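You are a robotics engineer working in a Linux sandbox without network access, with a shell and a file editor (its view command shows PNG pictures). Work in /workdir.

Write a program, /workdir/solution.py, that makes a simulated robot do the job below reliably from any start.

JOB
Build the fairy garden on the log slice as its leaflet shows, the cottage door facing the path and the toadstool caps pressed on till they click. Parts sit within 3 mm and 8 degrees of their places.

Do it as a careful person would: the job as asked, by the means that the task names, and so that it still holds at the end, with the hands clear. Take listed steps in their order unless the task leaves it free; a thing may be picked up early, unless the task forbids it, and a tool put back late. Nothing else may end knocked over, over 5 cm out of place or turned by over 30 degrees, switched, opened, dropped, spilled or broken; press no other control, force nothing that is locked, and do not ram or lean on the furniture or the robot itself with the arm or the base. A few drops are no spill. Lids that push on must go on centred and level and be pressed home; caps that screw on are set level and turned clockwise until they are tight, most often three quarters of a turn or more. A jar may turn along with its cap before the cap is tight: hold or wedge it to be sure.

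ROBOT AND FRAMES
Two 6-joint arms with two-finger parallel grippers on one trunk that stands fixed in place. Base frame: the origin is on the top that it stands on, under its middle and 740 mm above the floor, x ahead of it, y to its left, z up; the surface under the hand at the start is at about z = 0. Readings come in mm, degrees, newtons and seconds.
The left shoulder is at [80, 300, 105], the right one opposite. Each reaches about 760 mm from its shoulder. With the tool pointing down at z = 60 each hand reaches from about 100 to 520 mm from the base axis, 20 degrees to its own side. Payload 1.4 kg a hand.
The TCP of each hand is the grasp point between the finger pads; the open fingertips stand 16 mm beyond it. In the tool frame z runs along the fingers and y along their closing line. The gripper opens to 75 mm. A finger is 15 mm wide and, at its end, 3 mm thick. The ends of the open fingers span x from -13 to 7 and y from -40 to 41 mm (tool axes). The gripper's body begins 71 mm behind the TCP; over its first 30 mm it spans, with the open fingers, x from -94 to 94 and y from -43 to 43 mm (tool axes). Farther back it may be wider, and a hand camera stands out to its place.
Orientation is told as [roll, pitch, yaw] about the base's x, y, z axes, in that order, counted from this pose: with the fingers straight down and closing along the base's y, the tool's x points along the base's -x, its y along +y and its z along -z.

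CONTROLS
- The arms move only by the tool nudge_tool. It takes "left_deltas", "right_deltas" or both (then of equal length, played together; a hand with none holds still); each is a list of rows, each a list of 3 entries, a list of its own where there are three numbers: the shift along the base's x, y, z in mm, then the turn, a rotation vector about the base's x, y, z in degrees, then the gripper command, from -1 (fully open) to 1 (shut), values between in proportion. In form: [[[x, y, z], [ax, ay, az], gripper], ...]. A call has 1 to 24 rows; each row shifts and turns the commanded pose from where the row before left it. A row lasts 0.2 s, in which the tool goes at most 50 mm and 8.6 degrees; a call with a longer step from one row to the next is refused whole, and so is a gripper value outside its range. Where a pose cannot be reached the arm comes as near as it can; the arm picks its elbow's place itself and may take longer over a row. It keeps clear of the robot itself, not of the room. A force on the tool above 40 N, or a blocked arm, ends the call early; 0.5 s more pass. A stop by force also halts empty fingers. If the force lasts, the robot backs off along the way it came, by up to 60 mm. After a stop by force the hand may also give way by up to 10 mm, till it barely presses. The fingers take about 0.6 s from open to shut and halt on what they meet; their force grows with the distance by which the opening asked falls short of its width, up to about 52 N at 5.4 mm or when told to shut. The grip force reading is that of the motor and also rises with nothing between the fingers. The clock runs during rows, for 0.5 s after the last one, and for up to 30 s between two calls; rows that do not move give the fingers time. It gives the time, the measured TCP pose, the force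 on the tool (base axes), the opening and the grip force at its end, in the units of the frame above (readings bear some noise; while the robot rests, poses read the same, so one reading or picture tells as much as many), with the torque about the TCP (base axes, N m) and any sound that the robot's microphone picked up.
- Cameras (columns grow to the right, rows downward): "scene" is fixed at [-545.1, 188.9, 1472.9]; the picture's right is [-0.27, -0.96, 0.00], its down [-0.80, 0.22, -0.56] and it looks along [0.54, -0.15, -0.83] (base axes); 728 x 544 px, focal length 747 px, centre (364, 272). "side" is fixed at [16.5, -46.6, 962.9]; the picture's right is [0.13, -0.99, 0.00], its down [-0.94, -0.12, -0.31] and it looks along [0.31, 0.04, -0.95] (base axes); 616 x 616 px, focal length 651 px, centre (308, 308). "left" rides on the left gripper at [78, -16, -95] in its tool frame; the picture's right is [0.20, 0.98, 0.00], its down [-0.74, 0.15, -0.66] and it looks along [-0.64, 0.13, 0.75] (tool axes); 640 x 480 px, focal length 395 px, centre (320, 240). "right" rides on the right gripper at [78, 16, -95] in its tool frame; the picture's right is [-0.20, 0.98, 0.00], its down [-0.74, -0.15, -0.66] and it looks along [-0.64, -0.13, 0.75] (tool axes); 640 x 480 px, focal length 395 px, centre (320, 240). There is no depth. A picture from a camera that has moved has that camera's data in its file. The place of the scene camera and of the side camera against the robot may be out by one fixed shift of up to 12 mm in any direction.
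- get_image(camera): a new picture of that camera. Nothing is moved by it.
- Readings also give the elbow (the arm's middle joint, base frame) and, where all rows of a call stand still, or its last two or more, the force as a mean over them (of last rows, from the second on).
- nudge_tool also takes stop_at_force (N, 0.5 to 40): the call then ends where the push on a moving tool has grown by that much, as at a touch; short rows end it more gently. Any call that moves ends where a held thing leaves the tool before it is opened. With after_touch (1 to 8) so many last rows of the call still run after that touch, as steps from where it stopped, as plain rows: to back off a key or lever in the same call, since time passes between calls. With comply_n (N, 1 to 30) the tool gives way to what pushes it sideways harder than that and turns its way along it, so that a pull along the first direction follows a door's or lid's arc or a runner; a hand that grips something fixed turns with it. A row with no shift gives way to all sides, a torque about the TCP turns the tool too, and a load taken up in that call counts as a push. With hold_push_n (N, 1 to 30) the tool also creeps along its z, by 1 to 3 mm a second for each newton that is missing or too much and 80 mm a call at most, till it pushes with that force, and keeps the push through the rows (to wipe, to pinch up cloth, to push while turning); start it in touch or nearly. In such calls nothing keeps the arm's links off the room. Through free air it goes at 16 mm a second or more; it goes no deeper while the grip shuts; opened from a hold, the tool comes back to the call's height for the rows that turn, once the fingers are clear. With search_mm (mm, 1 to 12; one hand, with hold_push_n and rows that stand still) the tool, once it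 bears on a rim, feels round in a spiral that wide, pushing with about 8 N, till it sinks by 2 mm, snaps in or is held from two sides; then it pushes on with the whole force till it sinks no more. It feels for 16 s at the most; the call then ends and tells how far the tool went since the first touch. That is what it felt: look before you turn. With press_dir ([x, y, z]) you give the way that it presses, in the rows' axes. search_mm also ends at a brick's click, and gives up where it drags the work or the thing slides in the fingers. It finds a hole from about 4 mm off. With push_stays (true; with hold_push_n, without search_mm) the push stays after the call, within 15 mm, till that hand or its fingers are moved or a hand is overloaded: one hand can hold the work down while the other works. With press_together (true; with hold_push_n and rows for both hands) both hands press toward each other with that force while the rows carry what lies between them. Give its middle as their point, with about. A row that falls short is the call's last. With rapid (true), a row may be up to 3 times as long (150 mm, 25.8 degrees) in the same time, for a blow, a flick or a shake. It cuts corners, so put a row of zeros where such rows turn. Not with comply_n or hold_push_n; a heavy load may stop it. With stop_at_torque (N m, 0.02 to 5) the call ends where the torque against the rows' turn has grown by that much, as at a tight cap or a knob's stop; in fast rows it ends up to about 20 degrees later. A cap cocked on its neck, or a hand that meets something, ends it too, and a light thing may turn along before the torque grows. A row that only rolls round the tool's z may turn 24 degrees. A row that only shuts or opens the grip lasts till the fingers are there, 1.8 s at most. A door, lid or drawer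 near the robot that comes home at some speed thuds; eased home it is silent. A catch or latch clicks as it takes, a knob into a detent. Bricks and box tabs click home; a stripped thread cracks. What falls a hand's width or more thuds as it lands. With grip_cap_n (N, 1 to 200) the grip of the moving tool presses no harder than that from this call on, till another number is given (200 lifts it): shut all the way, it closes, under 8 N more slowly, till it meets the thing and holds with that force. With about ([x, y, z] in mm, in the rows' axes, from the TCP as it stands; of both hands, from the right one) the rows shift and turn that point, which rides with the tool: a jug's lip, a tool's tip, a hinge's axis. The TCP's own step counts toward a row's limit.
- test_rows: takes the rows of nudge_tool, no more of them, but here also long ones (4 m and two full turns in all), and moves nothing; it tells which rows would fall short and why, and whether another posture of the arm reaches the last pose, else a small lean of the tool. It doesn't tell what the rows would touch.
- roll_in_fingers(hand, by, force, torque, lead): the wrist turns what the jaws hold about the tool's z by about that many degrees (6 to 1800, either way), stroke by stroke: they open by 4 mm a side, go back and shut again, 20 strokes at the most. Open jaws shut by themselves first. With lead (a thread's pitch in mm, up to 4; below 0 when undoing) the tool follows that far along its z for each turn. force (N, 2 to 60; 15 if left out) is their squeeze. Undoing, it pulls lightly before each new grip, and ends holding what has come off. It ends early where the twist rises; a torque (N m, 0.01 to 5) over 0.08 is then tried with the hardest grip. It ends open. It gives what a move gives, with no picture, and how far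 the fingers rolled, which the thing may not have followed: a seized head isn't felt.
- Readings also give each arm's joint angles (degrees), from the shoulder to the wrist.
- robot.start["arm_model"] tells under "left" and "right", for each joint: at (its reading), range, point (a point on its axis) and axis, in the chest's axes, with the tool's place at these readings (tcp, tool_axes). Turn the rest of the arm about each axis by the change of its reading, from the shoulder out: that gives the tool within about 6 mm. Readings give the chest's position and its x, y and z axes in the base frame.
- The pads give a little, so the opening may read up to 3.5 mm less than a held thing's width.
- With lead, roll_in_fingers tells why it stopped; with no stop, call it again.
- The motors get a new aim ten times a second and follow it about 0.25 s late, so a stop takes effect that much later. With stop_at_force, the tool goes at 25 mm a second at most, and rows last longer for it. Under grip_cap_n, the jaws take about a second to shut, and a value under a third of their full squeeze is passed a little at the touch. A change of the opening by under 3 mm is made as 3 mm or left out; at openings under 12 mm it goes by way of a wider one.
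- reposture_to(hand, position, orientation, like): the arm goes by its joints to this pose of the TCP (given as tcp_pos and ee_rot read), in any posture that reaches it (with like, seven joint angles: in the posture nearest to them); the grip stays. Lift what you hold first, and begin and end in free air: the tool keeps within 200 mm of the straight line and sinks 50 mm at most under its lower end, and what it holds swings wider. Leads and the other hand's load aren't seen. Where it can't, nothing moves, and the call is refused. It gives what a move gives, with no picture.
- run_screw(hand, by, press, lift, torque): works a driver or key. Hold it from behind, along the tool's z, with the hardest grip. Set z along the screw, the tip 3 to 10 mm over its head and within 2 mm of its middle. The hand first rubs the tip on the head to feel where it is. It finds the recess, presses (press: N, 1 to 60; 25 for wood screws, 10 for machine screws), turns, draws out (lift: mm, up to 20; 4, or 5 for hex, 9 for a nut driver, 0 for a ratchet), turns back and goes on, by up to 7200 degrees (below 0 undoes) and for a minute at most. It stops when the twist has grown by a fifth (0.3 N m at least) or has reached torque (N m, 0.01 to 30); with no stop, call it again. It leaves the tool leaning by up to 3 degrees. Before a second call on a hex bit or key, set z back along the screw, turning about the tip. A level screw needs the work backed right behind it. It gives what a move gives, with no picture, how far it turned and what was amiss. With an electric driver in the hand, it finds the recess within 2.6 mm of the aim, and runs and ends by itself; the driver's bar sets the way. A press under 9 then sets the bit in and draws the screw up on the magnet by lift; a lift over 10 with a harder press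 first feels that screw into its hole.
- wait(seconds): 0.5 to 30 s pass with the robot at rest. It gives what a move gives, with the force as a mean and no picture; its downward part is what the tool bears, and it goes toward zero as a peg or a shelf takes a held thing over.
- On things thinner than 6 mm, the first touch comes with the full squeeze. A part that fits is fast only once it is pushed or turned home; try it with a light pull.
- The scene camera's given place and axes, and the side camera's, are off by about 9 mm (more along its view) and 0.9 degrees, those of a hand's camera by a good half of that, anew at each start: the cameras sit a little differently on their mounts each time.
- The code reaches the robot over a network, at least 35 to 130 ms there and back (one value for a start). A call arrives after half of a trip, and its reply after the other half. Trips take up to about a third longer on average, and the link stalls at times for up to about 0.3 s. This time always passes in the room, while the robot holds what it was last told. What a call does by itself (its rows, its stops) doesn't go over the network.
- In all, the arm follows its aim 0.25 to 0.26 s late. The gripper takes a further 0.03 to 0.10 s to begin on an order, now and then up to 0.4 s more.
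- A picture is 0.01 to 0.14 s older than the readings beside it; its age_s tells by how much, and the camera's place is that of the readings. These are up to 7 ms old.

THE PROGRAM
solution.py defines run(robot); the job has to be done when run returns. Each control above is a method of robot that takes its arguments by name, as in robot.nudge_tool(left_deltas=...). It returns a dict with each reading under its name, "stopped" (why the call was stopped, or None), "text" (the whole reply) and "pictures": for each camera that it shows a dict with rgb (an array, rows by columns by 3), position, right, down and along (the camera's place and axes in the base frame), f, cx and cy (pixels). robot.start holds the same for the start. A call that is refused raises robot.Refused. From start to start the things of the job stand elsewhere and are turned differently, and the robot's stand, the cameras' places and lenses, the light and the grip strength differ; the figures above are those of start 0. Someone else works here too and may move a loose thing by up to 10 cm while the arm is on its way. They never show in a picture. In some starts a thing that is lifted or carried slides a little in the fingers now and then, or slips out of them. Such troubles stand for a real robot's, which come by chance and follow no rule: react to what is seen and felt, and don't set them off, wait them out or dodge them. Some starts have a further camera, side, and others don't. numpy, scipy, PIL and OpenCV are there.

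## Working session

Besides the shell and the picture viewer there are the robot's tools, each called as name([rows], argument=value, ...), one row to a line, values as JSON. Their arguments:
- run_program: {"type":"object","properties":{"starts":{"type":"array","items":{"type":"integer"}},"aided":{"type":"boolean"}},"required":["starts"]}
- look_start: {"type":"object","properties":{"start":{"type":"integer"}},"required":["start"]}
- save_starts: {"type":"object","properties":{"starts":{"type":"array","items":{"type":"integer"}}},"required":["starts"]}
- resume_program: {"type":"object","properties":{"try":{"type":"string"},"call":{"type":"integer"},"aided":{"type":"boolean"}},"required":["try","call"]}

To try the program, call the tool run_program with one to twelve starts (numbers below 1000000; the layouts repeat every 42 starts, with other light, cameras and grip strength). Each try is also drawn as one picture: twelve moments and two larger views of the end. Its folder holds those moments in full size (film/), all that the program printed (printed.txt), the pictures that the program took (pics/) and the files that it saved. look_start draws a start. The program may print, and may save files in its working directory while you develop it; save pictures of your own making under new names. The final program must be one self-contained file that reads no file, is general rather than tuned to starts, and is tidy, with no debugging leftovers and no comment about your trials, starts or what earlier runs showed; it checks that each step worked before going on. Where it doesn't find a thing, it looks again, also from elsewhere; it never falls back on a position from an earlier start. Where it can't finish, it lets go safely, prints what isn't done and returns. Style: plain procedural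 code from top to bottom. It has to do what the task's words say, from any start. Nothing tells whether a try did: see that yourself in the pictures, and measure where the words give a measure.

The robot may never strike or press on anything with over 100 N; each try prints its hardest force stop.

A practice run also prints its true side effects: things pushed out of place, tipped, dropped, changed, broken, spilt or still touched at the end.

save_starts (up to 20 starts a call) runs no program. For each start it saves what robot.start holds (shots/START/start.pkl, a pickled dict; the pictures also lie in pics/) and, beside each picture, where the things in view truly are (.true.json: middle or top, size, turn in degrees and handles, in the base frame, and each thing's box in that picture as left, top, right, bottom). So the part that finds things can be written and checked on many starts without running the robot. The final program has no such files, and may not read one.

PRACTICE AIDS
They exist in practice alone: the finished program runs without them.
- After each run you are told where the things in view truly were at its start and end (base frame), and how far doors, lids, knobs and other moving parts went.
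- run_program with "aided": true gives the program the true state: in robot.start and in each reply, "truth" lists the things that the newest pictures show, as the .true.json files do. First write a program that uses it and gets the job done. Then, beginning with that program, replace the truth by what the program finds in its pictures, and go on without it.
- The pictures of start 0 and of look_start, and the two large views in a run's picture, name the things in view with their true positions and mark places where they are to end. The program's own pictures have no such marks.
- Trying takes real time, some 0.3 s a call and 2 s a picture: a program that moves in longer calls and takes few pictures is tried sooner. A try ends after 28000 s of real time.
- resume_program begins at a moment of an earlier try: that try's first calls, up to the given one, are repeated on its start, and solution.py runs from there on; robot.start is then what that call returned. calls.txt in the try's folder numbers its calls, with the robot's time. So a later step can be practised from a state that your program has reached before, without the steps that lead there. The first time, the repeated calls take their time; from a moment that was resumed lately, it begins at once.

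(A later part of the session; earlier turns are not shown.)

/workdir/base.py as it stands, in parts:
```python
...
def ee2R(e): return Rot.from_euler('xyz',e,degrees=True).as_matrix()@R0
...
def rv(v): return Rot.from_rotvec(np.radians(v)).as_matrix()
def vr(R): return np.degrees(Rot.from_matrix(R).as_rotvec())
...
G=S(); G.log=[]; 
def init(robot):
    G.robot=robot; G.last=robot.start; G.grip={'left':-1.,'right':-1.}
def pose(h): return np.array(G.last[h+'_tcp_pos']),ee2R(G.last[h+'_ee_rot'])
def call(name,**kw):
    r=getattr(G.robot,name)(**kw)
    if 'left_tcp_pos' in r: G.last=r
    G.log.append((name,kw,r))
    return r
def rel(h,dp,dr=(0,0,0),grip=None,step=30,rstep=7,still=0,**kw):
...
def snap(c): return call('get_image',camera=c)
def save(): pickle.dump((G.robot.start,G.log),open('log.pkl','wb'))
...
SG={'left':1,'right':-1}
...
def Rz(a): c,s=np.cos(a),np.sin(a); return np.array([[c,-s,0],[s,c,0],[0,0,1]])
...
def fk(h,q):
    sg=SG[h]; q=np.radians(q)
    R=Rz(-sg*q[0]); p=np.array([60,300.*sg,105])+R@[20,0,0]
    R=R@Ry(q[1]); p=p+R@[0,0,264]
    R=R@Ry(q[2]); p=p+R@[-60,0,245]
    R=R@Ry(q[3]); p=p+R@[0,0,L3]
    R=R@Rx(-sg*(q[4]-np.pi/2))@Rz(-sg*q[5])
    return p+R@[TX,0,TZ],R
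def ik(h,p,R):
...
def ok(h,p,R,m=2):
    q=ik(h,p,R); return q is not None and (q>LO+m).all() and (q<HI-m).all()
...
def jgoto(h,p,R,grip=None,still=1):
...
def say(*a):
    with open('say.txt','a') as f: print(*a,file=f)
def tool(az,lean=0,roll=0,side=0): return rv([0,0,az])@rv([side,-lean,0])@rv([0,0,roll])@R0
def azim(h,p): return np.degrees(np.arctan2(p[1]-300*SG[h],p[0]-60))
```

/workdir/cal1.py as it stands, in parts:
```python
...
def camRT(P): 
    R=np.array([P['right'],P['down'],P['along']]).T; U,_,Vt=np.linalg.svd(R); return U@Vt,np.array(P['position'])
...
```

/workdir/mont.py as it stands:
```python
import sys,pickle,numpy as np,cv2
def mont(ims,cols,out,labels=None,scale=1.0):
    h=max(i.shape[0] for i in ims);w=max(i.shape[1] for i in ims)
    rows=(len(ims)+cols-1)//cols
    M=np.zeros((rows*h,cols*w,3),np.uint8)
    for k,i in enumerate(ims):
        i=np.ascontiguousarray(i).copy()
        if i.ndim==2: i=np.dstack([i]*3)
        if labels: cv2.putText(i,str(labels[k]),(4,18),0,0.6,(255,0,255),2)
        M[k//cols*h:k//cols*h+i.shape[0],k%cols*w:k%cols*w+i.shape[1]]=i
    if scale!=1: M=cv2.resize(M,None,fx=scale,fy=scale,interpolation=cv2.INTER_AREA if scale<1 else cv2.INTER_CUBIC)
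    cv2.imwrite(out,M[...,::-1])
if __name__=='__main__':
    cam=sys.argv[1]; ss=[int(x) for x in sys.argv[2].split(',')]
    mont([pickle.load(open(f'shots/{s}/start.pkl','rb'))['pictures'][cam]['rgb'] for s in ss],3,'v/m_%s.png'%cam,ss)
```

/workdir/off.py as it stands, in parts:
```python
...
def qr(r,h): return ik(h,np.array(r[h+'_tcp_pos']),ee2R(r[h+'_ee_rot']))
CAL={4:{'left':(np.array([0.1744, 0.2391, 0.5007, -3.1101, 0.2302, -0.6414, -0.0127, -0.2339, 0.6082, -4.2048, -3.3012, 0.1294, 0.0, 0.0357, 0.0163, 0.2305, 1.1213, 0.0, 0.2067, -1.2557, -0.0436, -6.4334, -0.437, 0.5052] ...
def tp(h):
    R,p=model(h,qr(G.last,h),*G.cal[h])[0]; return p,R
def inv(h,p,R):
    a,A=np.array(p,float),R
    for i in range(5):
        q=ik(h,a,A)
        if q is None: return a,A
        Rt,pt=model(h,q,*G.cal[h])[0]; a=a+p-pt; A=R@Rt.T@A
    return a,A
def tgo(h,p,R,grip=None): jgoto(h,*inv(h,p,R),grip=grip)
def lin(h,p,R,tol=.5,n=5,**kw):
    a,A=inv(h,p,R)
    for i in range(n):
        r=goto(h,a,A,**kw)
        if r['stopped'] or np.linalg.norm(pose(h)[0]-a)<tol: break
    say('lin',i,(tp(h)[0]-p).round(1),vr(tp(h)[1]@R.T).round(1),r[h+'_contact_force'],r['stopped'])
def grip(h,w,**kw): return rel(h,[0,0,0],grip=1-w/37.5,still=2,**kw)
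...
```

```bash
cd /workdir
cat > e6.py <<'E'
def tgt(S,xy,z,yaw): 
    Rs=Rz(np.radians(S[2])); return np.array([S[0],S[1],0])+Rs@[xy[0],xy[1],z],Rs@Rz(np.radians(yaw))
def extra(r): return [l for l in r['text'].split('\n') if not l.startswith(('left_','right_','chest','time_s','left joints','right joints'))]
def probe(robot,seed):
    rng=np.random.default_rng(seed); D=[]; t0=time.time()
    for k in range(260):
        h=('left','right')[k%2]
        while True:
            m=k%3
            if m==0: a=rng.uniform(-150,100)*SG[h]; r=rng.uniform(60,220); p=np.array([60+r*np.cos(np.radians(a)),300*SG[h]+r*np.sin(np.radians(a)),rng.uniform(15,200)])
            elif m==1: p=np.array([rng.uniform(-150,140),rng.uniform(-60,150)*SG[h],rng.uniform(15,200)])
            else: p=np.array([rng.uniform(-100,350),rng.uniform(-330,0)*SG[h],rng.uniform(15,250)])
            R=tool(azim(h,p),rng.uniform(-35,50),rng.uniform(-115,115),rng.uniform(-25,25))
            if ok(h,p,R): break
        pc,Rc=pose(h); q0=ik(h,pc,Rc); q1=ik(h,p,R); rows=[]; Q=[]
        for t in 1-(1-np.arange(1,25)/24)**1.6:
            q=q0+(q1-q0)*t; a,A=fk(h,q); rows.append([list(a-pc),list(vr(A@Rc.T)),-1]); pc,Rc=a,A; Q.append(q)
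        try: r=robot.test_rows(**{h+'_deltas':rows})
        except robot.Refused as e: say(e); continue
        o='left' if h=='right' else 'right'
        D.append((h,np.array(Q),r['text'],qr(G.last,o)))
    say('probe time',time.time()-t0); pickle.dump(D,open('probe.pkl','wb'))
def run(robot):
    init(robot); T=robot.start['truth']; sl=[t for t in T if t['name']=='log slice'][0]['centre']
    n={332:6,351:4}.get(int(sl[0]))
    if n is None:
        for h in SG: jgoto(h,*fk(h,[-10,-50,110,40,90,0]))
        return probe(robot,int(sl[0]))
    G.cal=CAL[n]
    home={h:(np.array([260,380*SG[h],200.]),ee2R([0,-15,0])) for h in SG}
    for h in SG: jgoto(h,*home[h])
    S={6:(332,40,-89.85),4:(351,27,-84.12)}[n]
    ST=[(-69.3,61),(-83.6,7.3),(77.3,52.5)]
    O=[(2.5,0),(0,-3),(-2.5,1.5),(0,0)]
    if n==6: jobs=[('left','toadstool stem',0,38,36,None,ST[1],38,None,-11,10,O),('left','toadstool cap',0,18,55,None,ST[1],74,None,-8,25,O[:1]),
      ('left','toadstool stem',1,38,36,None,ST[0],38,None,-11,10,O[3:]),('left','toadstool cap',1,18,55,None,ST[0],74,None,-8,25,O[3:]),
      ('left','toy lantern',0,80,36,None,(56.9,-5.1),38,None,-11,10,O[1:]),('right','picket fence',0,48,68,(90,270),(66.55,-58.15),38,(27.7,207.7),-11,10,O[1:])]
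    else: jobs=[('right','fairy cottage',0,55,75,(0,90,180,270),(1.2,52.6),38,(0,),-8,10,O),
      ('right','cottage roof',0,29,75,(0,180),(1.2,52.6),90,(0,180),-6,10,O),
      ('left','chimney pot',0,31,40,None,(1.2,52.6),122,None,-10,10,O)]
    for h,name,k,z,w,yaws,xy,zt,yt,dz,fm,offs in jobs:
        t=[t for t in T if t['name']==name][k]; p=np.array(t['centre'][:2]+[z*1.]); foot=t['foot_top_z'][0]
        opts=[]
        for lean in (10,0,-10,-20,20,28):
          for y in ([t['yaw']+y for y in yaws] if yaws else [azim(h,p)]):
            R=tool(y,lean)
            for y2 in (yt or [0]):
                P,Q=tgt(S,xy,zt+z-foot,y2)
                R2=Q@Rz(-np.radians(t['yaw']))@R if yaws else tool(azim(h,P),lean)
                L=[inv(h,*x) for x in ((p,R),(p+[0,0,45],R),(P+[0,0,15],R2),(P+[0,0,dz],R2))]
                if all(ok(h,*x) for x in L): opts.append((abs(lean-8)*5+sum(abs(ik(h,*x)[5]) for x in L)/4,R,P,R2,lean))
        if not opts: say('no way',name); continue
        _,R,P,R2,lean=min(opts,key=lambda o:o[0]); say('=====',name,k,lean,P)
        def high(p,R):
            for l in range(0,50,5):
                a=azim(h,p); A=rv(-l*np.array([-np.sin(np.radians(a)),np.cos(np.radians(a)),0]))@R
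                if ok(h,*inv(h,np.r_[p[:2],215],A)): return np.r_[p[:2],215],A
        tgo(h,*high(p,R),grip=1-w/37.5); tgo(h,p+[0,0,45],R); snap(h); lin(h,p,R,step=10,n=3)
        grip(h,0); snap(h); lin(h,p+[0,0,45],R,n=1,step=10)
        tgo(h,*high(p,R)); tgo(h,*high(P,R2)); tgo(h,P+[0,0,14],R2)
        def rep(tag,r): say(tag,r['time_s'],(tp(h)[0]-P).round(1),vr(tp(h)[1]@R2.T).round(1),r[h+'_contact_force'],extra(r))
        for i,o in enumerate(offs):
            lin(h,P+[*o,4],R2,step=10,tol=.5,n=4); snap(h)
            rep('touch',rel(h,[0,0,-18],step=2,stop_at_force=3))
            rep('search',call('nudge_tool',**{h+'_deltas':[[[0,0,0],[0,0,0],1]]*3},hold_push_n=fm,search_mm=5,press_dir=[0,0,-1]))
            snap(h)
            if 'cap' in name: rep('push',call('nudge_tool',**{h+'_deltas':[[[0,0,0],[0,0,0],1]]*12},hold_push_n=30,press_dir=[0,0,-1]))
            rep('still',rel(h,[0,0,0],still=3))
            if i<len(offs)-1: rep('up',rel(h,[0,0,22],step=4))
        for i in range(12):
            if G.last[h+'_contact_force'][2]<2: break
            rep('unload',rel(h,[0,0,min(10,G.last[h+'_contact_force'][2])]))
        rep('open',grip(h,min(w,G.last[h+'_grip_width']+14))); r=snap(h); lin(h,P+[0,0,15],R2,n=1,step=10); r=snap(h)
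        say([(t['centre'],t['yaw'],t['tilt'],t['foot_top_z']) for t in r['truth'] if t['name'] in(name,'log slice')])
        tgo(h,*high(P,R2))
        if name in('cottage roof','toy lantern','picket fence','chimney pot'): jgoto(h,*home[h])
    for h in SG:
        for dx,dy in ((0,0),(40,-90),(40,90),(-40,0)):
            p=np.array([270+dx,40+dy+60*SG[h],240.]); A=tool(azim(h,p),35)
            if ok(h,*inv(h,p,A)): tgo(h,p,A); snap(h)
        jgoto(h,*home[h])
    snap('side');snap('scene'); save()
E
cat base.py off.py e6.py > solution.py; (for i in $(seq 60); do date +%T; ps aux --sort=-%cpu | head -8 | cut -c1-170; free -m | sed -n 2p; sleep 15; done > ps.log 2>&1 &) 
```

```text
(no output)
```

run_program(starts=[6,4,5,7], aided=true)

```text
start 6: the program ran to its end; ended at 507 s after 266 calls; force stops 0; side effects: none; picture: runs/010_start6/film.png
truly, at the start (base frame, mm): log slice middle [332.0, 40.0, 23.0], turned -90.0 degrees; fairy cottage middle [148.0, -33.0, 30.0], turned 111.0 degrees; cottage roof middle [147.0, -140.0, 19.0], turned -141.0 degrees; chimney pot middle [405.0, 189.0, 17.0], turned 147.0 degrees; toy lantern middle [201.0, 399.0, 49.0], turned -99.0 degrees; toadstool stem middle [460.0, 222.0, 24.0], turned 151.0 degrees; toadstool stem middle [461.0, 377.0, 24.0], turned 143.0 degrees; toadstool stem middle [395.0, 372.0, 24.0], turned 49.0 degrees; picket fence middle [314.0, -177.0, 31.0], turned -71.0 degrees; picket fence middle [356.0, -163.0, 31.0], turned -71.0 degrees; rose arch middle [398.0, -149.0, 50.0], turned -71.0 degrees; toadstool cap middle [289.0, 246.0, 10.0], turned -138.0 degrees; toadstool cap middle [418.0, 281.0, 10.0], turned -66.0 degrees; toadstool cap middle [156.0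, 172.0, 10.0], turned -96.0 degrees; fence holder middle [356.0, -163.0, 10.0], turned -71.0 degrees; peg holder middle [188.0, 316.0, 10.0], turned -99.0 degrees
truly, at the end (base frame, mm): log slice middle [332.0, 40.0, 23.0], turned -90.0 degrees; fairy cottage middle [148.0, -33.0, 30.0], turned 111.0 degrees; cottage roof middle [147.0, -140.0, 19.0], turned -141.0 degrees; chimney pot middle [405.0, 189.0, 17.0], turned 147.0 degrees; toy lantern middle [326.0, -16.0, 67.0], turned 176.0 degrees; toadstool stem middle [392.0, 110.0, 51.0], turned 104.0 degrees; toadstool stem middle [395.0, 372.0, 24.0], turned 49.0 degrees; picket fence middle [273.0, -26.0, 49.0], turned -62.0 degrees; picket fence middle [356.0, -163.0, 31.0], turned -72.0 degrees; rose arch middle [398.0, -149.0, 50.0], turned -72.0 degrees; toadstool cap middle [339.0, 124.0, 77.0], turned -157.0 degrees; toadstool cap middle [392.0, 110.0, 76.0], turned -92.0 degrees; toadstool cap middle [156.0, 172.0, 10.0], turned -96.0 degrees; peg holder middle [187.0, 316.0, 10.0], turned -99.0 degrees; fence holder middle [356.0, -163.0, 10.0], turned -72.0 degrees; pump barrel middle [303.0, -706.0, 67.0], turned -90.0 degrees
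STOP stopped in row 6 (left hand): the force on the tool changed by as much as was asked; the commanded pose now lies on the row's line, as far along as the tool got
STOP stopped in row 5 (left hand): the force on the tool changed by as much as was asked; the commanded pose now lies on the row's line, as far along as the tool got
STOP stopped in row 6 (left hand): the force on the tool changed by as much as was asked; the commanded pose now lies on the row's line, as far along as the tool got
STOP stopped in row 9 (left hand): the force on the tool changed by as much as was asked; the commanded pose now lies on the row's line, as far along as the tool got
STOP stopped in row 8 (left hand): the force on the tool changed by as much as was asked; the commanded pose now lies on the row's line, as far along as the tool got
STOP stopped in row 3 (left hand): the force on the tool changed by as much as was asked; the commanded pose now lies on the row's line, as far along as the tool got
STOP stopped in row 3 (left hand): the force on the tool changed by as much as was asked; the commanded pose now lies on the row's line, as far along as the tool got
STOP stopped in row 2 (left hand): the force on the tool changed by as much as was asked; the commanded pose now lies on the row's line, as far along as the tool got
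STOP stopped in row 6 (right hand): the force on the tool changed by as much as was asked; the commanded pose now lies on the row's line, as far along as the tool got

start 4: the program ran to its end; ended at 427 s after 202 calls; force stops 0; side effects: none; picture: runs/010_start4/film.png
truly, at the start (base frame, mm): log slice middle [351.0, 27.0, 23.0], turned -84.0 degrees; fairy cottage middle [41.0, -123.0, 30.0], turned -57.0 degrees; cottage roof middle [162.0, -113.0, 19.0], turned 79.0 degrees; chimney pot middle [312.0, 220.0, 17.0], turned -80.0 degrees; toy lantern middle [230.0, 392.0, 49.0], turned -91.0 degrees; toadstool stem middle [166.0, 374.0, 8.0], turned -78.0 degrees; toadstool stem middle [241.0, 489.0, 24.0], turned 66.0 degrees; toadstool stem middle [162.0, 188.0, 24.0], turned -94.0 degrees; picket fence middle [405.0, -173.0, 31.0], turned -102.0 degrees; picket fence middle [448.0, -182.0, 31.0], turned -102.0 degrees; rose arch middle [492.0, -192.0, 50.0], turned -102.0 degrees; toadstool cap middle [123.0, -19.0, 10.0], turned 100.0 degrees; toadstool cap middle [345.0, 266.0, 10.0], turned 83.0 degrees; toadstool cap middle [391.0, 212.0, 10.0], turned 103.0 degrees; fence holder middle [448.0, -182.0, 10.0], turned -102.0 degrees; peg holder middle [228.0, 308.0, 10.0], turned -91.0 degrees
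truly, at the end (base frame, mm): log slice middle [351.0, 27.0, 23.0], turned -84.0 degrees; fairy cottage middle [403.0, 31.0, 58.0], turned -84.0 degrees; cottage roof middle [404.0, 31.0, 99.0], turned 96.0 degrees; chimney pot middle [404.0, 31.0, 125.0], turned -99.0 degrees; toy lantern middle [230.0, 392.0, 49.0], turned -91.0 degrees; toadstool stem middle [166.0, 374.0, 8.0], turned -78.0 degrees; toadstool stem middle [241.0, 489.0, 24.0], turned 66.0 degrees; toadstool stem middle [162.0, 188.0, 24.0], turned -94.0 degrees; picket fence middle [405.0, -173.0, 31.0], turned -102.0 degrees; picket fence middle [448.0, -182.0, 31.0], turned -102.0 degrees; rose arch middle [492.0, -192.0, 50.0], turned -102.0 degrees; toadstool cap middle [123.0, -19.0, 10.0], turned 100.0 degrees; toadstool cap middle [345.0, 266.0, 10.0], turned 83.0 degrees; toadstool cap middle [391.0, 212.0, 10.0], turned 103.0 degrees; peg holder middle [228.0, 308.0, 10.0], turned -91.0 degrees; fence holder middle [448.0, -182.0, 10.0], turned -102.0 degrees
STOP stopped in row 2 (right hand): the force on the tool changed by as much as was asked; the commanded pose now lies on the row's line, as far along as the tool got
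STOP stopped in row 3 (right hand): the force on the tool changed by as much as was asked; the commanded pose now lies on the row's line, as far along as the tool got
STOP stopped in row 3 (right hand): the force on the tool changed by as much as was asked; the commanded pose now lies on the row's line, as far along as the tool got
STOP stopped in row 3 (right hand): the force on the tool changed by as much as was asked; the commanded pose now lies on the row's line, as far along as the tool got
STOP stopped in row 2 (right hand): the force on the tool changed by as much as was asked; the commanded pose now lies on the row's line, as far along as the tool got
STOP stopped in row 2 (right hand): the force on the tool changed by as much as was asked; the commanded pose now lies on the row's line, as far along as the tool got
STOP stopped in row 3 (right hand): the force on the tool changed by as much as was asked; the commanded pose now lies on the row's line, as far along as the tool got
STOP stopped in row 2 (right hand): the force on the tool changed by as much as was asked; the commanded pose now lies on the row's line, as far along as the tool got
STOP stopped in row 3 (left hand): the force on the tool changed by as much as was asked; the commanded pose now lies on the row's line, as far along as the tool got
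STOP stopped in row 3 (left hand): the force on the tool changed by as much as was asked; the commanded pose now lies on the row's line, as far along as the tool got
STOP stopped in row 2 (left hand): the force on the tool changed by as much as was asked; the commanded pose now lies on the row's line, as far along as the tool got
STOP stopped in row 2 (left hand): the force on the tool changed by as much as was asked; the commanded pose now lies on the row's line, as far along as the tool got

start 5: the program ran to its end; ended at 21 s after 262 calls; force stops 0; side effects: none; picture: runs/010_start5/film.png
truly, at the start (base frame, mm): log slice middle [292.0, 32.0, 23.0], turned -94.0 degrees; fairy cottage middle [458.0, -337.0, 30.0], turned -35.0 degrees; cottage roof middle [219.0, -319.0, 19.0], turned 66.0 degrees; chimney pot middle [305.0, 271.0, 17.0], turned -112.0 degrees; toy lantern middle [246.0, 373.0, 49.0], turned -91.0 degrees; toadstool stem middle [175.0, 202.0, 24.0], turned 175.0 degrees; toadstool stem middle [402.0, 279.0, 24.0], turned -13.0 degrees; toadstool stem middle [393.0, 196.0, 24.0], turned -40.0 degrees; picket fence middle [312.0, -178.0, 31.0], turned -103.0 degrees; picket fence middle [355.0, -187.0, 31.0], turned -103.0 degrees; rose arch middle [398.0, -197.0, 50.0], turned -103.0 degrees; toadstool cap middle [483.0, 379.0, 10.0], turned 20.0 degrees; toadstool cap middle [138.0, 441.0, 10.0], turned -165.0 degrees; toadstool cap middle [260.0, 512.0, 10.0], turned -87.0 degrees; fence holder middle [355.0, -187.0, 10.0], turned -103.0 degrees; peg holder middle [244.0, 289.0, 10.0], turned -91.0 degrees
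truly, at the end (base frame, mm): log slice middle [292.0, 32.0, 23.0], turned -94.0 degrees; fairy cottage middle [458.0, -337.0, 30.0], turned -35.0 degrees; cottage roof middle [219.0, -319.0, 19.0], turned 66.0 degrees; chimney pot middle [305.0, 271.0, 17.0], turned -112.0 degrees; toy lantern middle [246.0, 373.0, 49.0], turned -91.0 degrees; toadstool stem middle [175.0, 202.0, 24.0], turned 175.0 degrees; toadstool stem middle [402.0, 279.0, 24.0], turned -13.0 degrees; toadstool stem middle [393.0, 196.0, 24.0], turned -40.0 degrees; picket fence middle [312.0, -178.0, 31.0], turned -103.0 degrees; picket fence middle [355.0, -187.0, 31.0], turned -103.0 degrees; rose arch middle [398.0, -197.0, 50.0], turned -103.0 degrees; toadstool cap middle [483.0, 379.0, 10.0], turned 20.0 degrees; toadstool cap middle [138.0, 441.0, 10.0], turned -165.0 degrees; toadstool cap middle [260.0, 512.0, 10.0], turned -87.0 degrees; peg holder middle [244.0, 289.0, 10.0], turned -91.0 degrees; fence holder middle [355.0, -187.0, 10.0], turned -103.0 degrees

start 7: the program ran to its end; ended at 39 s after 262 calls; force stops 0; side effects: none; picture: runs/010_start7/film.png
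truly, at the start (base frame, mm): log slice middle [366.0, -70.0, 23.0], turned -94.0 degrees; fairy cottage middle [188.0, -284.0, 30.0], turned -79.0 degrees; cottage roof middle [226.0, -388.0, 19.0], turned 151.0 degrees; chimney pot middle [299.0, 133.0, 17.0], turned 100.0 degrees; toy lantern middle [243.0, 326.0, 49.0], turned -94.0 degrees; toadstool stem middle [428.0, 205.0, 24.0], turned 65.0 degrees; toadstool stem middle [411.0, 247.0, 24.0], turned -123.0 degrees; toadstool stem middle [382.0, 160.0, 24.0], turned -117.0 degrees; picket fence middle [401.0, -312.0, 31.0], turned -79.0 degrees; picket fence middle [444.0, -303.0, 31.0], turned -79.0 degrees; rose arch middle [487.0, -294.0, 50.0], turned -79.0 degrees; toadstool cap middle [167.0, -87.0, 10.0], turned -122.0 degrees; toadstool cap middle [149.0, 16.0, 10.0], turned -168.0 degrees; toadstool cap middle [285.0, 416.0, 10.0], turned -106.0 degrees; fence holder middle [444.0, -303.0, 10.0], turned -79.0 degrees; peg holder middle [237.0, 242.0, 10.0], turned -94.0 degrees
truly, at the end (base frame, mm): log slice middle [366.0, -70.0, 23.0], turned -94.0 degrees; fairy cottage middle [188.0, -284.0, 30.0], turned -79.0 degrees; cottage roof middle [226.0, -388.0, 19.0], turned 151.0 degrees; chimney pot middle [299.0, 133.0, 17.0], turned 100.0 degrees; toy lantern middle [243.0, 326.0, 49.0], turned -94.0 degrees; toadstool stem middle [428.0, 205.0, 24.0], turned 65.0 degrees; toadstool stem middle [411.0, 247.0, 24.0], turned -123.0 degrees; toadstool stem middle [382.0, 160.0, 24.0], turned -117.0 degrees; picket fence middle [401.0, -312.0, 31.0], turned -79.0 degrees; picket fence middle [444.0, -303.0, 31.0], turned -79.0 degrees; rose arch middle [487.0, -294.0, 50.0], turned -79.0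 degrees; toadstool cap middle [167.0, -87.0, 10.0], turned -122.0 degrees; toadstool cap middle [149.0, 16.0, 10.0], turned -168.0 degrees; toadstool cap middle [285.0, 416.0, 10.0], turned -106.0 degrees; peg holder middle [237.0, 242.0, 10.0], turned -94.0 degrees; fence holder middle [444.0, -303.0, 10.0], turned -79.0 degrees
```

```bash
cd /workdir; ls runs; sed -n '30,50p' ps.log; cat runs/010_start6/say.txt | grep -v '^lin' | cut -c1-420
```

```text
002_start1
005_start23
006_start4
006_start6
007_start4
008_start6
009_start6
010_start4
010_start5
010_start6
010_start7
Mem:            3984         541        3284          13         379        3442
00:25:10
USER       PID %CPU %MEM    VSZ   RSS TTY      STAT START   TIME COMMAND
Mem:            3984         542        3326          13         337        3442
00:25:25
USER       PID %CPU %MEM    VSZ   RSS TTY      STAT START   TIME COMMAND
Mem:            3984         511        3353          13         340        3472
===== toadstool stem 0 10 [339.08111095 123.61882484  76.        ]
touch 26.9 [ 3.   0.6 -2.4] [-0.1  0.1 -0. ] [-1.0, 0.7, -0.2] ["stopped in row 6 (left hand): the force on the tool changed by as much as was asked; the commanded pose now lies on the row's line, as far along as the tool got"]
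search 44.3 [ 2.4  1.6 -3.5] [-2.6 -2.7 -0.1] [-0.3, -0.7, 8.8] ['the left tool went since the first touch: [-0.8, 0.8, -0.2]']
still 45.7 [ 2.4  1.6 -3.5] [-2.6 -2.7 -0.1] [-1.2, -0.9, 7.7] []
up 47.5 [-6.   8.8  3.6] [-0.6  0.2  0. ] [-1.4, -0.1, -0.7] []
touch 52.3 [ 0.9 -2.9 -2.3] [ 0.2 -0.2 -0. ] [0.6, 0.0, 0.1] ["stopped in row 5 (left hand): the force on the tool changed by as much as was asked; the commanded pose now lies on the row's line, as far along as the tool got"]
search 69.5 [ 0.3 -0.8 -3.6] [-2.  -2.5 -0.2] [0.0, -1.3, 7.7] ['the left tool went since the first touch: [-0.8, 0.7, -0.3]']
still 70.9 [ 0.3 -0.8 -3.6] [-2.  -2.5 -0.2] [-1.0, -0.3, 7.4] []
up 72.7 [-6.3  6.3  4.5] [-0.5 -0.4 -0.3] [-0.9, 0.7, -0.1] []
touch 78.1 [ -2.1   0.9 -12. ] [-0.4 -0.6 -0.1] [0.1, -0.7, 0.0] []
search 95.3 [ -2.9   2.7 -13.9] [-2.2 -3.  -0. ] [-1.9, -1.1, 7.6] ['the left tool went since the first touch: [-0.9, 0.4, 0.2]']
still 96.7 [ -2.9   2.8 -13.9] [-2.2 -3.  -0. ] [-1.2, -1.5, 7.4] []
up 98.4 [-3.5  3.4 -5.3] [-1.9 -2.5 -0.2] [-0.4, -0.3, 0.7] []
touch 104.3 [ -1.   -0.  -12.3] [-0.2  0.   0.2] [0.0, -0.1, -0.4] []
search 121.4 [ -1.6   2.2 -14.1] [-1.6 -1.6  0.4] [-1.7, 0.0, 8.2] ['the left tool went since the first touch: [-1.0, 0.6, 0.1]']
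still 122.8 [ -1.6   2.2 -14.1] [-1.6 -1.6  0.4] [-1.1, -0.5, 8.6] []
unload 123.6 [ -2.    2.6 -13.7] [-1.6 -1.5  0.4] [-1.0, -0.2, 2.0] []
unload 124.3 [ -1.6   2.5 -13.6] [-1.3 -1.1  0.3] [-0.4, 0.5, 1.6] []
open 125.7 [ -2.7   4.1 -13.8] [-0.9 -0.8  0.4] [-1.0, 0.0, -0.4] []
[([332.0, 40.0, 23.0], -90.0, 0, [0.0, 45.0]), ([338.0, 124.0, 51.0], 132.0, 0, [27.0, 74.0]), ([461.0, 377.0, 24.0], 143.0, 0, [0.0, 47.0]), ([395.0, 372.0, 24.0], 49.0, 0, [0.0, 47.0])]
===== toadstool cap 0 10 [339.08111095 123.61882484  92.        ]
touch 150.0 [ 3.  -0.4 -0. ] [-0.1 -0.2 -0.1] [1.6, -1.6, 0.7] ["stopped in row 6 (left hand): the force on the tool changed by as much as was asked; the commanded pose now lies on the row's line, as far along as the tool got"]
search 167.1 [ 2.5  2.8 -1.4] [-3.2 -3.4 -0. ] [-0.1, -0.9, 7.1] ['the left tool went since the first touch: [-0.9, 1.3, 0.4]']
push 170.1 [ 2.8  2.2 -9. ] [-4.6 -5.2 -0.1] [-4.3, 2.3, 26.4] []
still 171.5 [ 3.   2.1 -9. ] [-4.7 -5.3 -0.1] [-3.5, 2.1, 26.4] []
unload 172.3 [ 4.1  1.9 -5.1] [-4.8 -5.4 -0.1] [-2.9, 1.6, 22.4] []
unload 173.0 [ 4.3  1.9 -4.2] [-4.5 -5.  -0.1] [-3.5, 0.9, 16.4] []
unload 173.8 [ 4.2  1.7 -3.7] [-3.9 -4.1 -0.1] [-1.6, 0.4, 10.7] []
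unload 174.5 [ 2.1  3.2 -2.9] [-3.5 -3.3 -0.1] [-0.4, -0.2, 5.5] []
unload 175.3 [-2.3  6.4 -1.9] [-2.4 -1.9 -0.1] [0.1, 0.2, 2.5] []
unload 176.0 [-3.1  7.2 -2.1] [-2.2 -1.5  0. ] [-0.7, 1.6, 2.4] []
unload 176.8 [-3.9  7.6 -1.8] [-1.9 -1.2  0. ] [-1.1, -0.3, 2.1] []
unload 177.5 [-6.5  9.6 -2.7] [-1.3 -0.4  0.1] [-0.4, 0.2, 0.2] []
open 178.9 [-5.6 11.1 -2.7] [-0.8 -0.6  0.2] [0.3, 0.4, -0.2] []
[([332.0, 40.0, 23.0], -90.0, 0, [0.0, 45.0]), ([338.0, 124.0, 77.0], -157.0, 0, [67.0, 86.0]), ([418.0, 281.0, 10.0], -66.0, 0, [0.0, 19.0]), ([156.0, 172.0, 10.0], -96.0, 0, [0.0, 19.0])]
===== toadstool stem 1 10 [392.81836419 109.45945996  76.        ]
touch 206.6 [ -1.    0.6 -12.9] [-0.1 -0.2 -0.1] [0.0, 0.3, 0.1] ["stopped in row 9 (left hand): the force on the tool changed by as much as was asked; the commanded pose now lies on the row's line, as far along as the tool got"]
search 224.0 [ -1.6   2.6 -13.8] [-2.1 -2.6  0. ] [-1.8, -0.1, 9.8] ['the left tool went since the first touch: [-1.0, 0.5, 0.1]']
still 225.4 [ -1.6   2.7 -13.8] [-2.1 -2.6  0. ] [-0.5, -0.3, 7.3] []
unload 226.2 [ -1.7   2.9 -13.5] [-2.1 -2.4  0. ] [-0.8, -0.4, 2.7] []
unload 226.9 [ -1.6   2.9 -13.4] [-2.  -2.3  0. ] [-1.4, -0.2, 1.9] []
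open 228.3 [ -4.4   5.7 -18.8] [-1.  -0.7  0. ] [-0.3, -0.7, -0.3] []
[([332.0, 40.0, 23.0], -90.0, 0, [0.0, 45.0]), ([338.0, 124.0, 51.0], 124.0, 0, [27.0, 74.0]), ([392.0, 110.0, 51.0], 101.0, 0, [27.0, 74.0]), ([395.0, 372.0, 24.0], 49.0, 0, [0.0, 47.0])]
===== toadstool cap 1 10 [392.81836419 109.45945996  92.        ]
touch 252.3 [-0.8  0.6 -7. ] [-0.   0.3 -0. ] [-1.3, 0.9, -0.8] ["stopped in row 8 (left hand): the force on the tool changed by as much as was asked; the commanded pose now lies on the row's line, as far along as the tool got"]
search 269.7 [-1.7  2.8 -9.1] [-2.2 -2.3 -0.2] [-1.1, -0.2, 7.7] ['the left tool went since the first touch: [-1.4, 0.9, -0.3]']
push 272.7 [ -1.7   2.5 -13.9] [-3.5 -4.2 -0.2] [-4.6, 0.9, 26.4] ['heard: snap']
still 274.1 [ -1.6   2.5 -13.9] [-3.5 -4.2 -0.2] [-3.4, 0.8, 25.2] []
unload 274.8 [ -1.4   2.6 -12.2] [-3.5 -4.2 -0.2] [-5.1, 1.6, 20.0] []
unload 275.6 [ -1.3   2.3 -11.6] [-3.1 -3.6 -0.2] [-5.1, 2.0, 16.8] []
unload 276.3 [ -1.1   2.6 -11. ] [-2.8 -3.2 -0.1] [-2.2, 0.9, 9.8] []
unload 277.1 [ -1.1   2.7 -10.5] [-2.5 -2.7 -0.1] [-2.1, 1.2, 7.3] []
unload 277.8 [-1.1  3.  -9.9] [-2.2 -2.3 -0.2] [-1.5, 0.9, 5.1] []
unload 278.6 [-1.5  3.3 -9.4] [-2.  -1.8 -0.1] [-0.9, 0.3, 1.4] []
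open 279.9 [ -4.3   6.3 -17. ] [-0.6 -0.  -0.2] [0.6, -0.7, -0.2] []
[([332.0, 40.0, 23.0], -90.0, 0, [0.0, 45.0]), ([339.0, 124.0, 77.0], -157.0, 0, [67.0, 86.0]), ([392.0, 110.0, 76.0], -92.0, 0, [66.0, 85.0]), ([156.0, 172.0, 10.0], -96.0, 0, [0.0, 19.0])]
===== toy lantern 0 10 [327.04898116 -16.91315676 109.        ]
touch 307.2 [-0.2 -3.2  3. ] [-0. -0. -0.] [2.0, -1.9, 1.2] ["stopped in row 3 (left hand): the force on the tool changed by as much as was asked; the commanded pose now lies on the row's line, as far along as the tool got"]
search 325.0 [-0.8  1.  -0.8] [-3.7 -2.6 -0.1] [-1.1, -0.3, 7.3] ['the left tool went since the first touch: [-1.3, 1.9, -0.3]']
still 326.4 [-0.8  1.  -0.8] [-3.7 -2.6 -0.1] [-0.6, -0.6, 7.1] []
up 328.2 [-6.7  9.4  2.1] [-0.8 -0.1 -0. ] [-2.7, 2.4, -1.4] []
touch 332.4 [-2.8  1.4  0.6] [0.1 0.2 0.4] [-0.4, 0.6, -0.8] ["stopped in row 3 (left hand): the force on the tool changed by as much as was asked; the commanded pose now lies on the row's line, as far along as the tool got"]
search 349.9 [-3.5  4.7 -1. ] [-3.9 -2.8  0.4] [-0.2, -0.1, 7.6] ['the left tool went since the first touch: [-1.2, 1.9, -0.2]']
still 351.3 [-3.5  4.8 -1. ] [-3.9 -2.8  0.4] [-0.9, 0.3, 7.5] []
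up 353.0 [-9.7 14.3  0.6] [-0.3  0.   0.3] [-0.4, 1.0, -0.6] []
touch 357.6 [-0.2  0.6  0.8] [ 0.2  0.1 -0. ] [1.2, -0.5, 0.4] ["stopped in row 2 (left hand): the force on the tool changed by as much as was asked; the commanded pose now lies on the row's line, as far along as the tool got"]
search 368.6 [ 2.1 -2.4 -9.1] [ 0.  -1.3  0.1] [-0.8, 0.7, -0.3] ['the left tool went since the first touch: [3.1, -3.5, -9.3]', 'stopped in row 3 (left hand): it sank and bears again, or is held from two sides; the commanded pose is now the measured one']
still 370.0 [ 2.1 -2.5 -9.2] [-0.  -1.2  0.1] [0.0, -1.5, 0.6] []
open 371.4 [  1.9  -2.7 -10.2] [ 0.1 -1.3  0.1] [-0.4, -1.0, 0.1] []
[([332.0, 40.0, 23.0], -90.0, 0, [0.0, 45.0]), ([326.0, -16.0, 67.0], 176.0, 0, [27.0, 107.0])]
===== picket fence 0 10 [274.02442657 -26.70200811  77.        ]
touch 400.6 [-0.2 -3.4 -1.6] [ 0.3 -0.2  0.2] [0.4, -0.3, -0.5] ["stopped in row 6 (right hand): the force on the tool changed by as much as was asked; the commanded pose now lies on the row's line, as far along as the tool got"]
search 417.7 [ 2.5 -5.8 -1.4] [ 3.3 -0.5  0.2] [-1.3, 1.1, 8.3] ['the right tool went since the first touch: [1.6, -1.1, 0.9]']
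still 419.1 [ 2.6 -5.9 -1.4] [ 3.3 -0.5  0.2] [-1.7, 1.4, 9.2] []
up 421.0 [  4.4 -14.9   4.9] [ 0.6 -0.2 -0. ] [-0.3, -0.5, -1.1] []
touch 425.1 [ -1.8   0.6 -12.2] [-0.5 -0.   0. ] [0.4, -0.6, 0.6] []
search 442.3 [ -0.    0.7 -12.9] [-0.6  1.2  0.2] [-2.1, -1.2, 9.8] ['the right tool went since the first touch: [1.0, 0.2, -0.1]']
still 443.7 [ -0.    0.7 -12.9] [-0.6  1.2  0.2] [-1.4, -1.5, 7.9] []
up 445.4 [ 1.3  1.7 -2.6] [-0.8  1.3  0.2] [-1.5, -2.0, 0.0] []
touch 450.9 [ -0.9  -0.1 -11. ] [ 0.1  0.2 -0.1] [-0.3, -0.4, -0.5] []
search 468.0 [ -0.2  -2.8 -11.8] [ 3.1 -0.1  0.6] [-1.1, 1.1, 8.8] ['the right tool went since the first touch: [0.1, -1.6, 1.1]']
still 469.4 [ -0.2  -2.9 -11.9] [ 3.  -0.2  0.6] [-0.1, 0.6, 9.1] []
unload 470.2 [ -0.3  -3.3 -11.4] [ 3.  -0.2  0.6] [-0.7, 0.0, 0.4] []
open 471.5 [  0.4  -7.9 -16.5] [ 1.1 -0.2  0.3] [-1.0, -0.6, -0.6] []
[([332.0, 40.0, 23.0], -90.0, 0, [0.0, 45.0]), ([273.0, -26.0, 49.0], -62.0, 0, [27.0, 71.0]), ([356.0, -163.0, 31.0], -72.0, 0, [9.0, 53.0])]
```

```bash
cd /workdir && cat runs/010_start4/say.txt | grep -v '^lin\|^still\|^unload' | sed 's/\["stopped in row \([0-9]*\).*changed by.*/stop\1/; s/the . * tool went since the first touch//; s/; the commanded.*//' | cut -c1-200; cat runs/010_start5/say.txt; python -c "
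import pickle
D=pickle.load(open('runs/010_start5/probe.pkl','rb'))
for d in D[:6]: print(d[2][:600]); print('--')"
```

```text
===== fairy cottage 0 20 [403.44618673  31.19493714  93.        ]
touch 32.9 [ 0.2  0.4 11.3] [ 0.4 -0.1 -0.5] [-0.2, 0.7, 0.4] stop2
search 50.5 [ 1.5 -4.8  9.5] [ 5.3 -1.3  0.7] [-0.5, 1.9, 8.7] ['the right tool went since the first touch: [-0.1, -2.9, 0.6]']
up 54.1 [ 2.6 -3.7 10.8] [ 4.5 -0.3  0.8] [0.3, 4.1, 2.0] []
touch 58.9 [ 0.9  0.9 10.5] [ 1.6 -0.8  0.3] [-1.4, -0.3, 0.8] stop3
search 76.7 [-2.5 -0.3  9.1] [ 4.3 -3.   0.1] [0.3, -0.9, 8.6] ['the right tool went since the first touch: [-2.0, -1.7, 0.5]']
up 80.1 [-2.1  0.4 10. ] [ 3.1 -1.8  0.1] [-1.8, -0.4, -1.4] []
touch 84.8 [-0.2  4.1 11.4] [ 1.3 -1.3  0.1] [0.1, -0.1, 0.3] stop3
search 102.7 [1.6 1.2 8.7] [ 2.6 -1.3 -0.4] [-0.6, -0.8, 8.5] ['the right tool went since the first touch: [1.1, -1.0, -0.7]']
up 106.1 [ 3.1  2.1 10.4] [ 1.7 -0.2 -0.4] [-1.5, -1.3, 0.8] []
touch 111.0 [ 0.9  3.7 11. ] [ 1.  -0.9  0. ] [0.2, 0.2, 0.1] stop3
search 129.0 [3.6 1.8 8.8] [ 1.9 -0.2 -0.6] [-4.6, -2.7, 7.9] ['the right tool went since the first touch: [2.0, -0.3, -0.1]']
open 135.5 [9.4 4.2 3.9] [ 0.7  0.5 -0.1] [-0.7, -1.2, 0.7] []
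[([351.0, 27.0, 23.0], -84.0, 0, [0.0, 45.0]), ([403.0, 32.0, 58.0], -84.0, 0, [28.0, 88.0])]
===== cottage roof 0 20 [403.44618673  31.19493714 119.        ]
touch 163.7 [ 2.6 -0.1  8.3] [ 0.2 -0.3  0.1] [-0.6, -1.1, -0.7] stop2
search 182.5 [  2.5   0.6 -10.6] [ 1.1 -0.8 -0.2] [-0.4, 0.4, 11.2] ['the right tool went since the first touch: [0.1, 1.5, 0.1]']
up 186.1 [  3.9   1.1 -10.1] [-0.1  0.6  0.1] [-4.1, -3.0, 2.0] []
touch 191.3 [ 0.6 -2.7  2.8] [-0.  -0.2 -0.1] [3.4, 2.7, 1.1] stop2
search 196.6 [ 0.9 -1.3 -8.4] [ 1.2 -0.5 -0.7] [2.6, 1.9, 0.7] ['the right tool went since the first touch: [0.5, 2.4, -7.2]', 'stopped in row 3 (right hand): it sank and bears again, or is held from 
up 200.1 [ 0.  -1.7 10.8] [ 1.  -0.4 -0.5] [-1.2, -0.6, -1.2] []
touch 204.7 [-2.3  1.2  0.7] [-0. -0. -0.] [1.1, 0.8, 0.3] stop3
search 223.2 [ -0.3   1.6 -11.3] [ 0.7 -1.1 -0.3] [-0.6, -0.7, 9.2] ['the right tool went since the first touch: [0.7, 0.6, -0.1]']
up 226.6 [ 0.7  3.2 -9.9] [-0.2  0.2  0.1] [-2.0, -2.4, 0.8] []
touch 231.4 [-0.5  0.5  0.4] [-0.4  0.4 -0.2] [-0.6, -0.3, -1.4] stop2
search 249.7 [  1.4   2.4 -11.9] [ 0.5 -0.1 -0.3] [-3.1, -3.2, 8.1] ['the right tool went since the first touch: [0.9, 0.9, -0.1]']
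open 255.4 [  7.7   6.2 -14.2] [0.2 0.1 0.4] [-1.6, -0.8, -0.2] []
[([351.0, 27.0, 23.0], -84.0, 0, [0.0, 45.0]), ([403.0, 33.0, 99.0], 96.0, 0, [80.0, 118.0])]
===== chimney pot 0 20 [403.44618673  31.19493714 153.        ]
touch 284.7 [ 2.7 -0.4 -0.4] [ 0.2  0.1 -0.3] [-0.2, 0.4, 1.0] stop3
search 302.9 [ 0.6 -2.9 -6.1] [-2.4 -4.7 -0.1] [-1.5, 2.0, 8.6] ['the left tool went since the first touch: [-0.5, -1.0, -0.4]']
up 306.3 [ 1.4 -3.4 -5.2] [-1.1 -2.9 -0.1] [0.4, 1.9, 2.3] []
touch 311.1 [ 0.7 -2.9  6.2] [-0.2 -0.3  0.2] [0.0, 0.1, 0.2] stop3
search 329.6 [-1.6 -6.2 -5.9] [-2.2 -6.   0.7] [0.6, 1.8, 8.7] ['the left tool went since the first touch: [-0.2, -2.7, 0.0]']
up 333.0 [-7.6 -5.8 -3.6] [-0.6 -3.6  0.4] [0.6, 1.1, 2.0] []
touch 338.1 [-2.   2.4  3.4] [ 0.1 -0.2  0.3] [-1.0, 0.1, -0.4] stop2
search 356.9 [ -3.5  -0.5 -15.5] [-1.6 -6.5  1. ] [1.2, 1.3, 8.4] ['the left tool went since the first touch: [-0.3, -0.7, 0.0]']
up 360.5 [-12.6  -1.5 -13.4] [-0.5 -3.2  0.5] [-1.1, 2.3, 0.8] []
touch 365.7 [-0.5  0.1  0.6] [ 0.1  0.  -0.3] [-0.8, -0.8, -0.4] stop2
search 384.5 [ -1.   -2.8 -15.9] [-0.5 -2.8  0.1] [-0.1, 2.6, 10.5] ['the left tool went since the first touch: [0.1, -1.1, -0.1]']
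open 390.9 [ -0.3  -6.7 -17.8] [ 0.5 -1.1 -0.1] [-0.1, 0.8, 0.9] []
[([351.0, 27.0, 23.0], -84.0, 0, [0.0, 45.0]), ([404.0, 31.0, 125.0], -99.0, 0, [108.0, 142.0])]
probe time 37.859150409698486
every row is in reach
--
right hand would fall short: row 19, 20, 21, 22, 23, 24 (row 19: the arm would meet the robot's body; short by 13.0 mm and 4.0 degrees; no clear posture reaches the last pose from here)
--
every row is in reach
--
every row is in reach
--
every row is in reach
--
right hand would fall short: row 18, 19, 20, 21, 22, 23, 24 (row 18: the arm would meet the robot's body; short by 6.0 mm and 1.0 degrees; no clear posture reaches the last pose from here)
--
```

```bash
cd /workdir
cat > t.py <<'E'
import pickle,numpy as np,cv2
from cal1 import camRT
from base import *
from mont import mont
ims=[];lab=[]
for s in range(42):
    st=pickle.load(open(f'shots/{s}/start.pkl','rb')); P=st['pictures']['scene']; R,t=camRT(P)
    def pr(X): L=(np.array(X,float)-t)@R; return L[...,:2]/L[...,2:]*P['f']+[P['cx'],P['cy']]
    az=np.degrees(np.arctan2(t[1],t[0]))
    u=pr([0,0,200]).astype(int); k=P['f']/np.linalg.norm(t-[0,0,200]); r=int(330*k)
    if u[0]<r*.5 or u[1]<r*.5 or u[0]>728-r*.5 or u[1]>544-r*.7: continue
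    M=np.array([[200/r,0,200-u[0]*200/r],[0,200/r,200-u[1]*200/r]]); im=cv2.warpAffine(P['rgb'],M,(400,400),flags=cv2.INTER_CUBIC); im=(255*(im/255.)**.7).astype('u1')
    for z in range(0,500,100):
        for x in (0,-100,-200):
            a=M@np.r_[pr([x,0,z]),1]; cv2.circle(im,tuple(a.astype(int)),2,(255,255*(x<0),0),-1)
    ims.append(im); lab.append('%d az%d z%d'%(s,az,t[2]))
print(len(ims)); o=np.argsort([-abs(abs(int(l.split('az')[1].split()[0]))-90)*-1 for l in lab])[:8]
mont([ims[i] for i in o],4,'v/a.png',[lab[i] for i in o])
E
python t.py
```

```text
34
```

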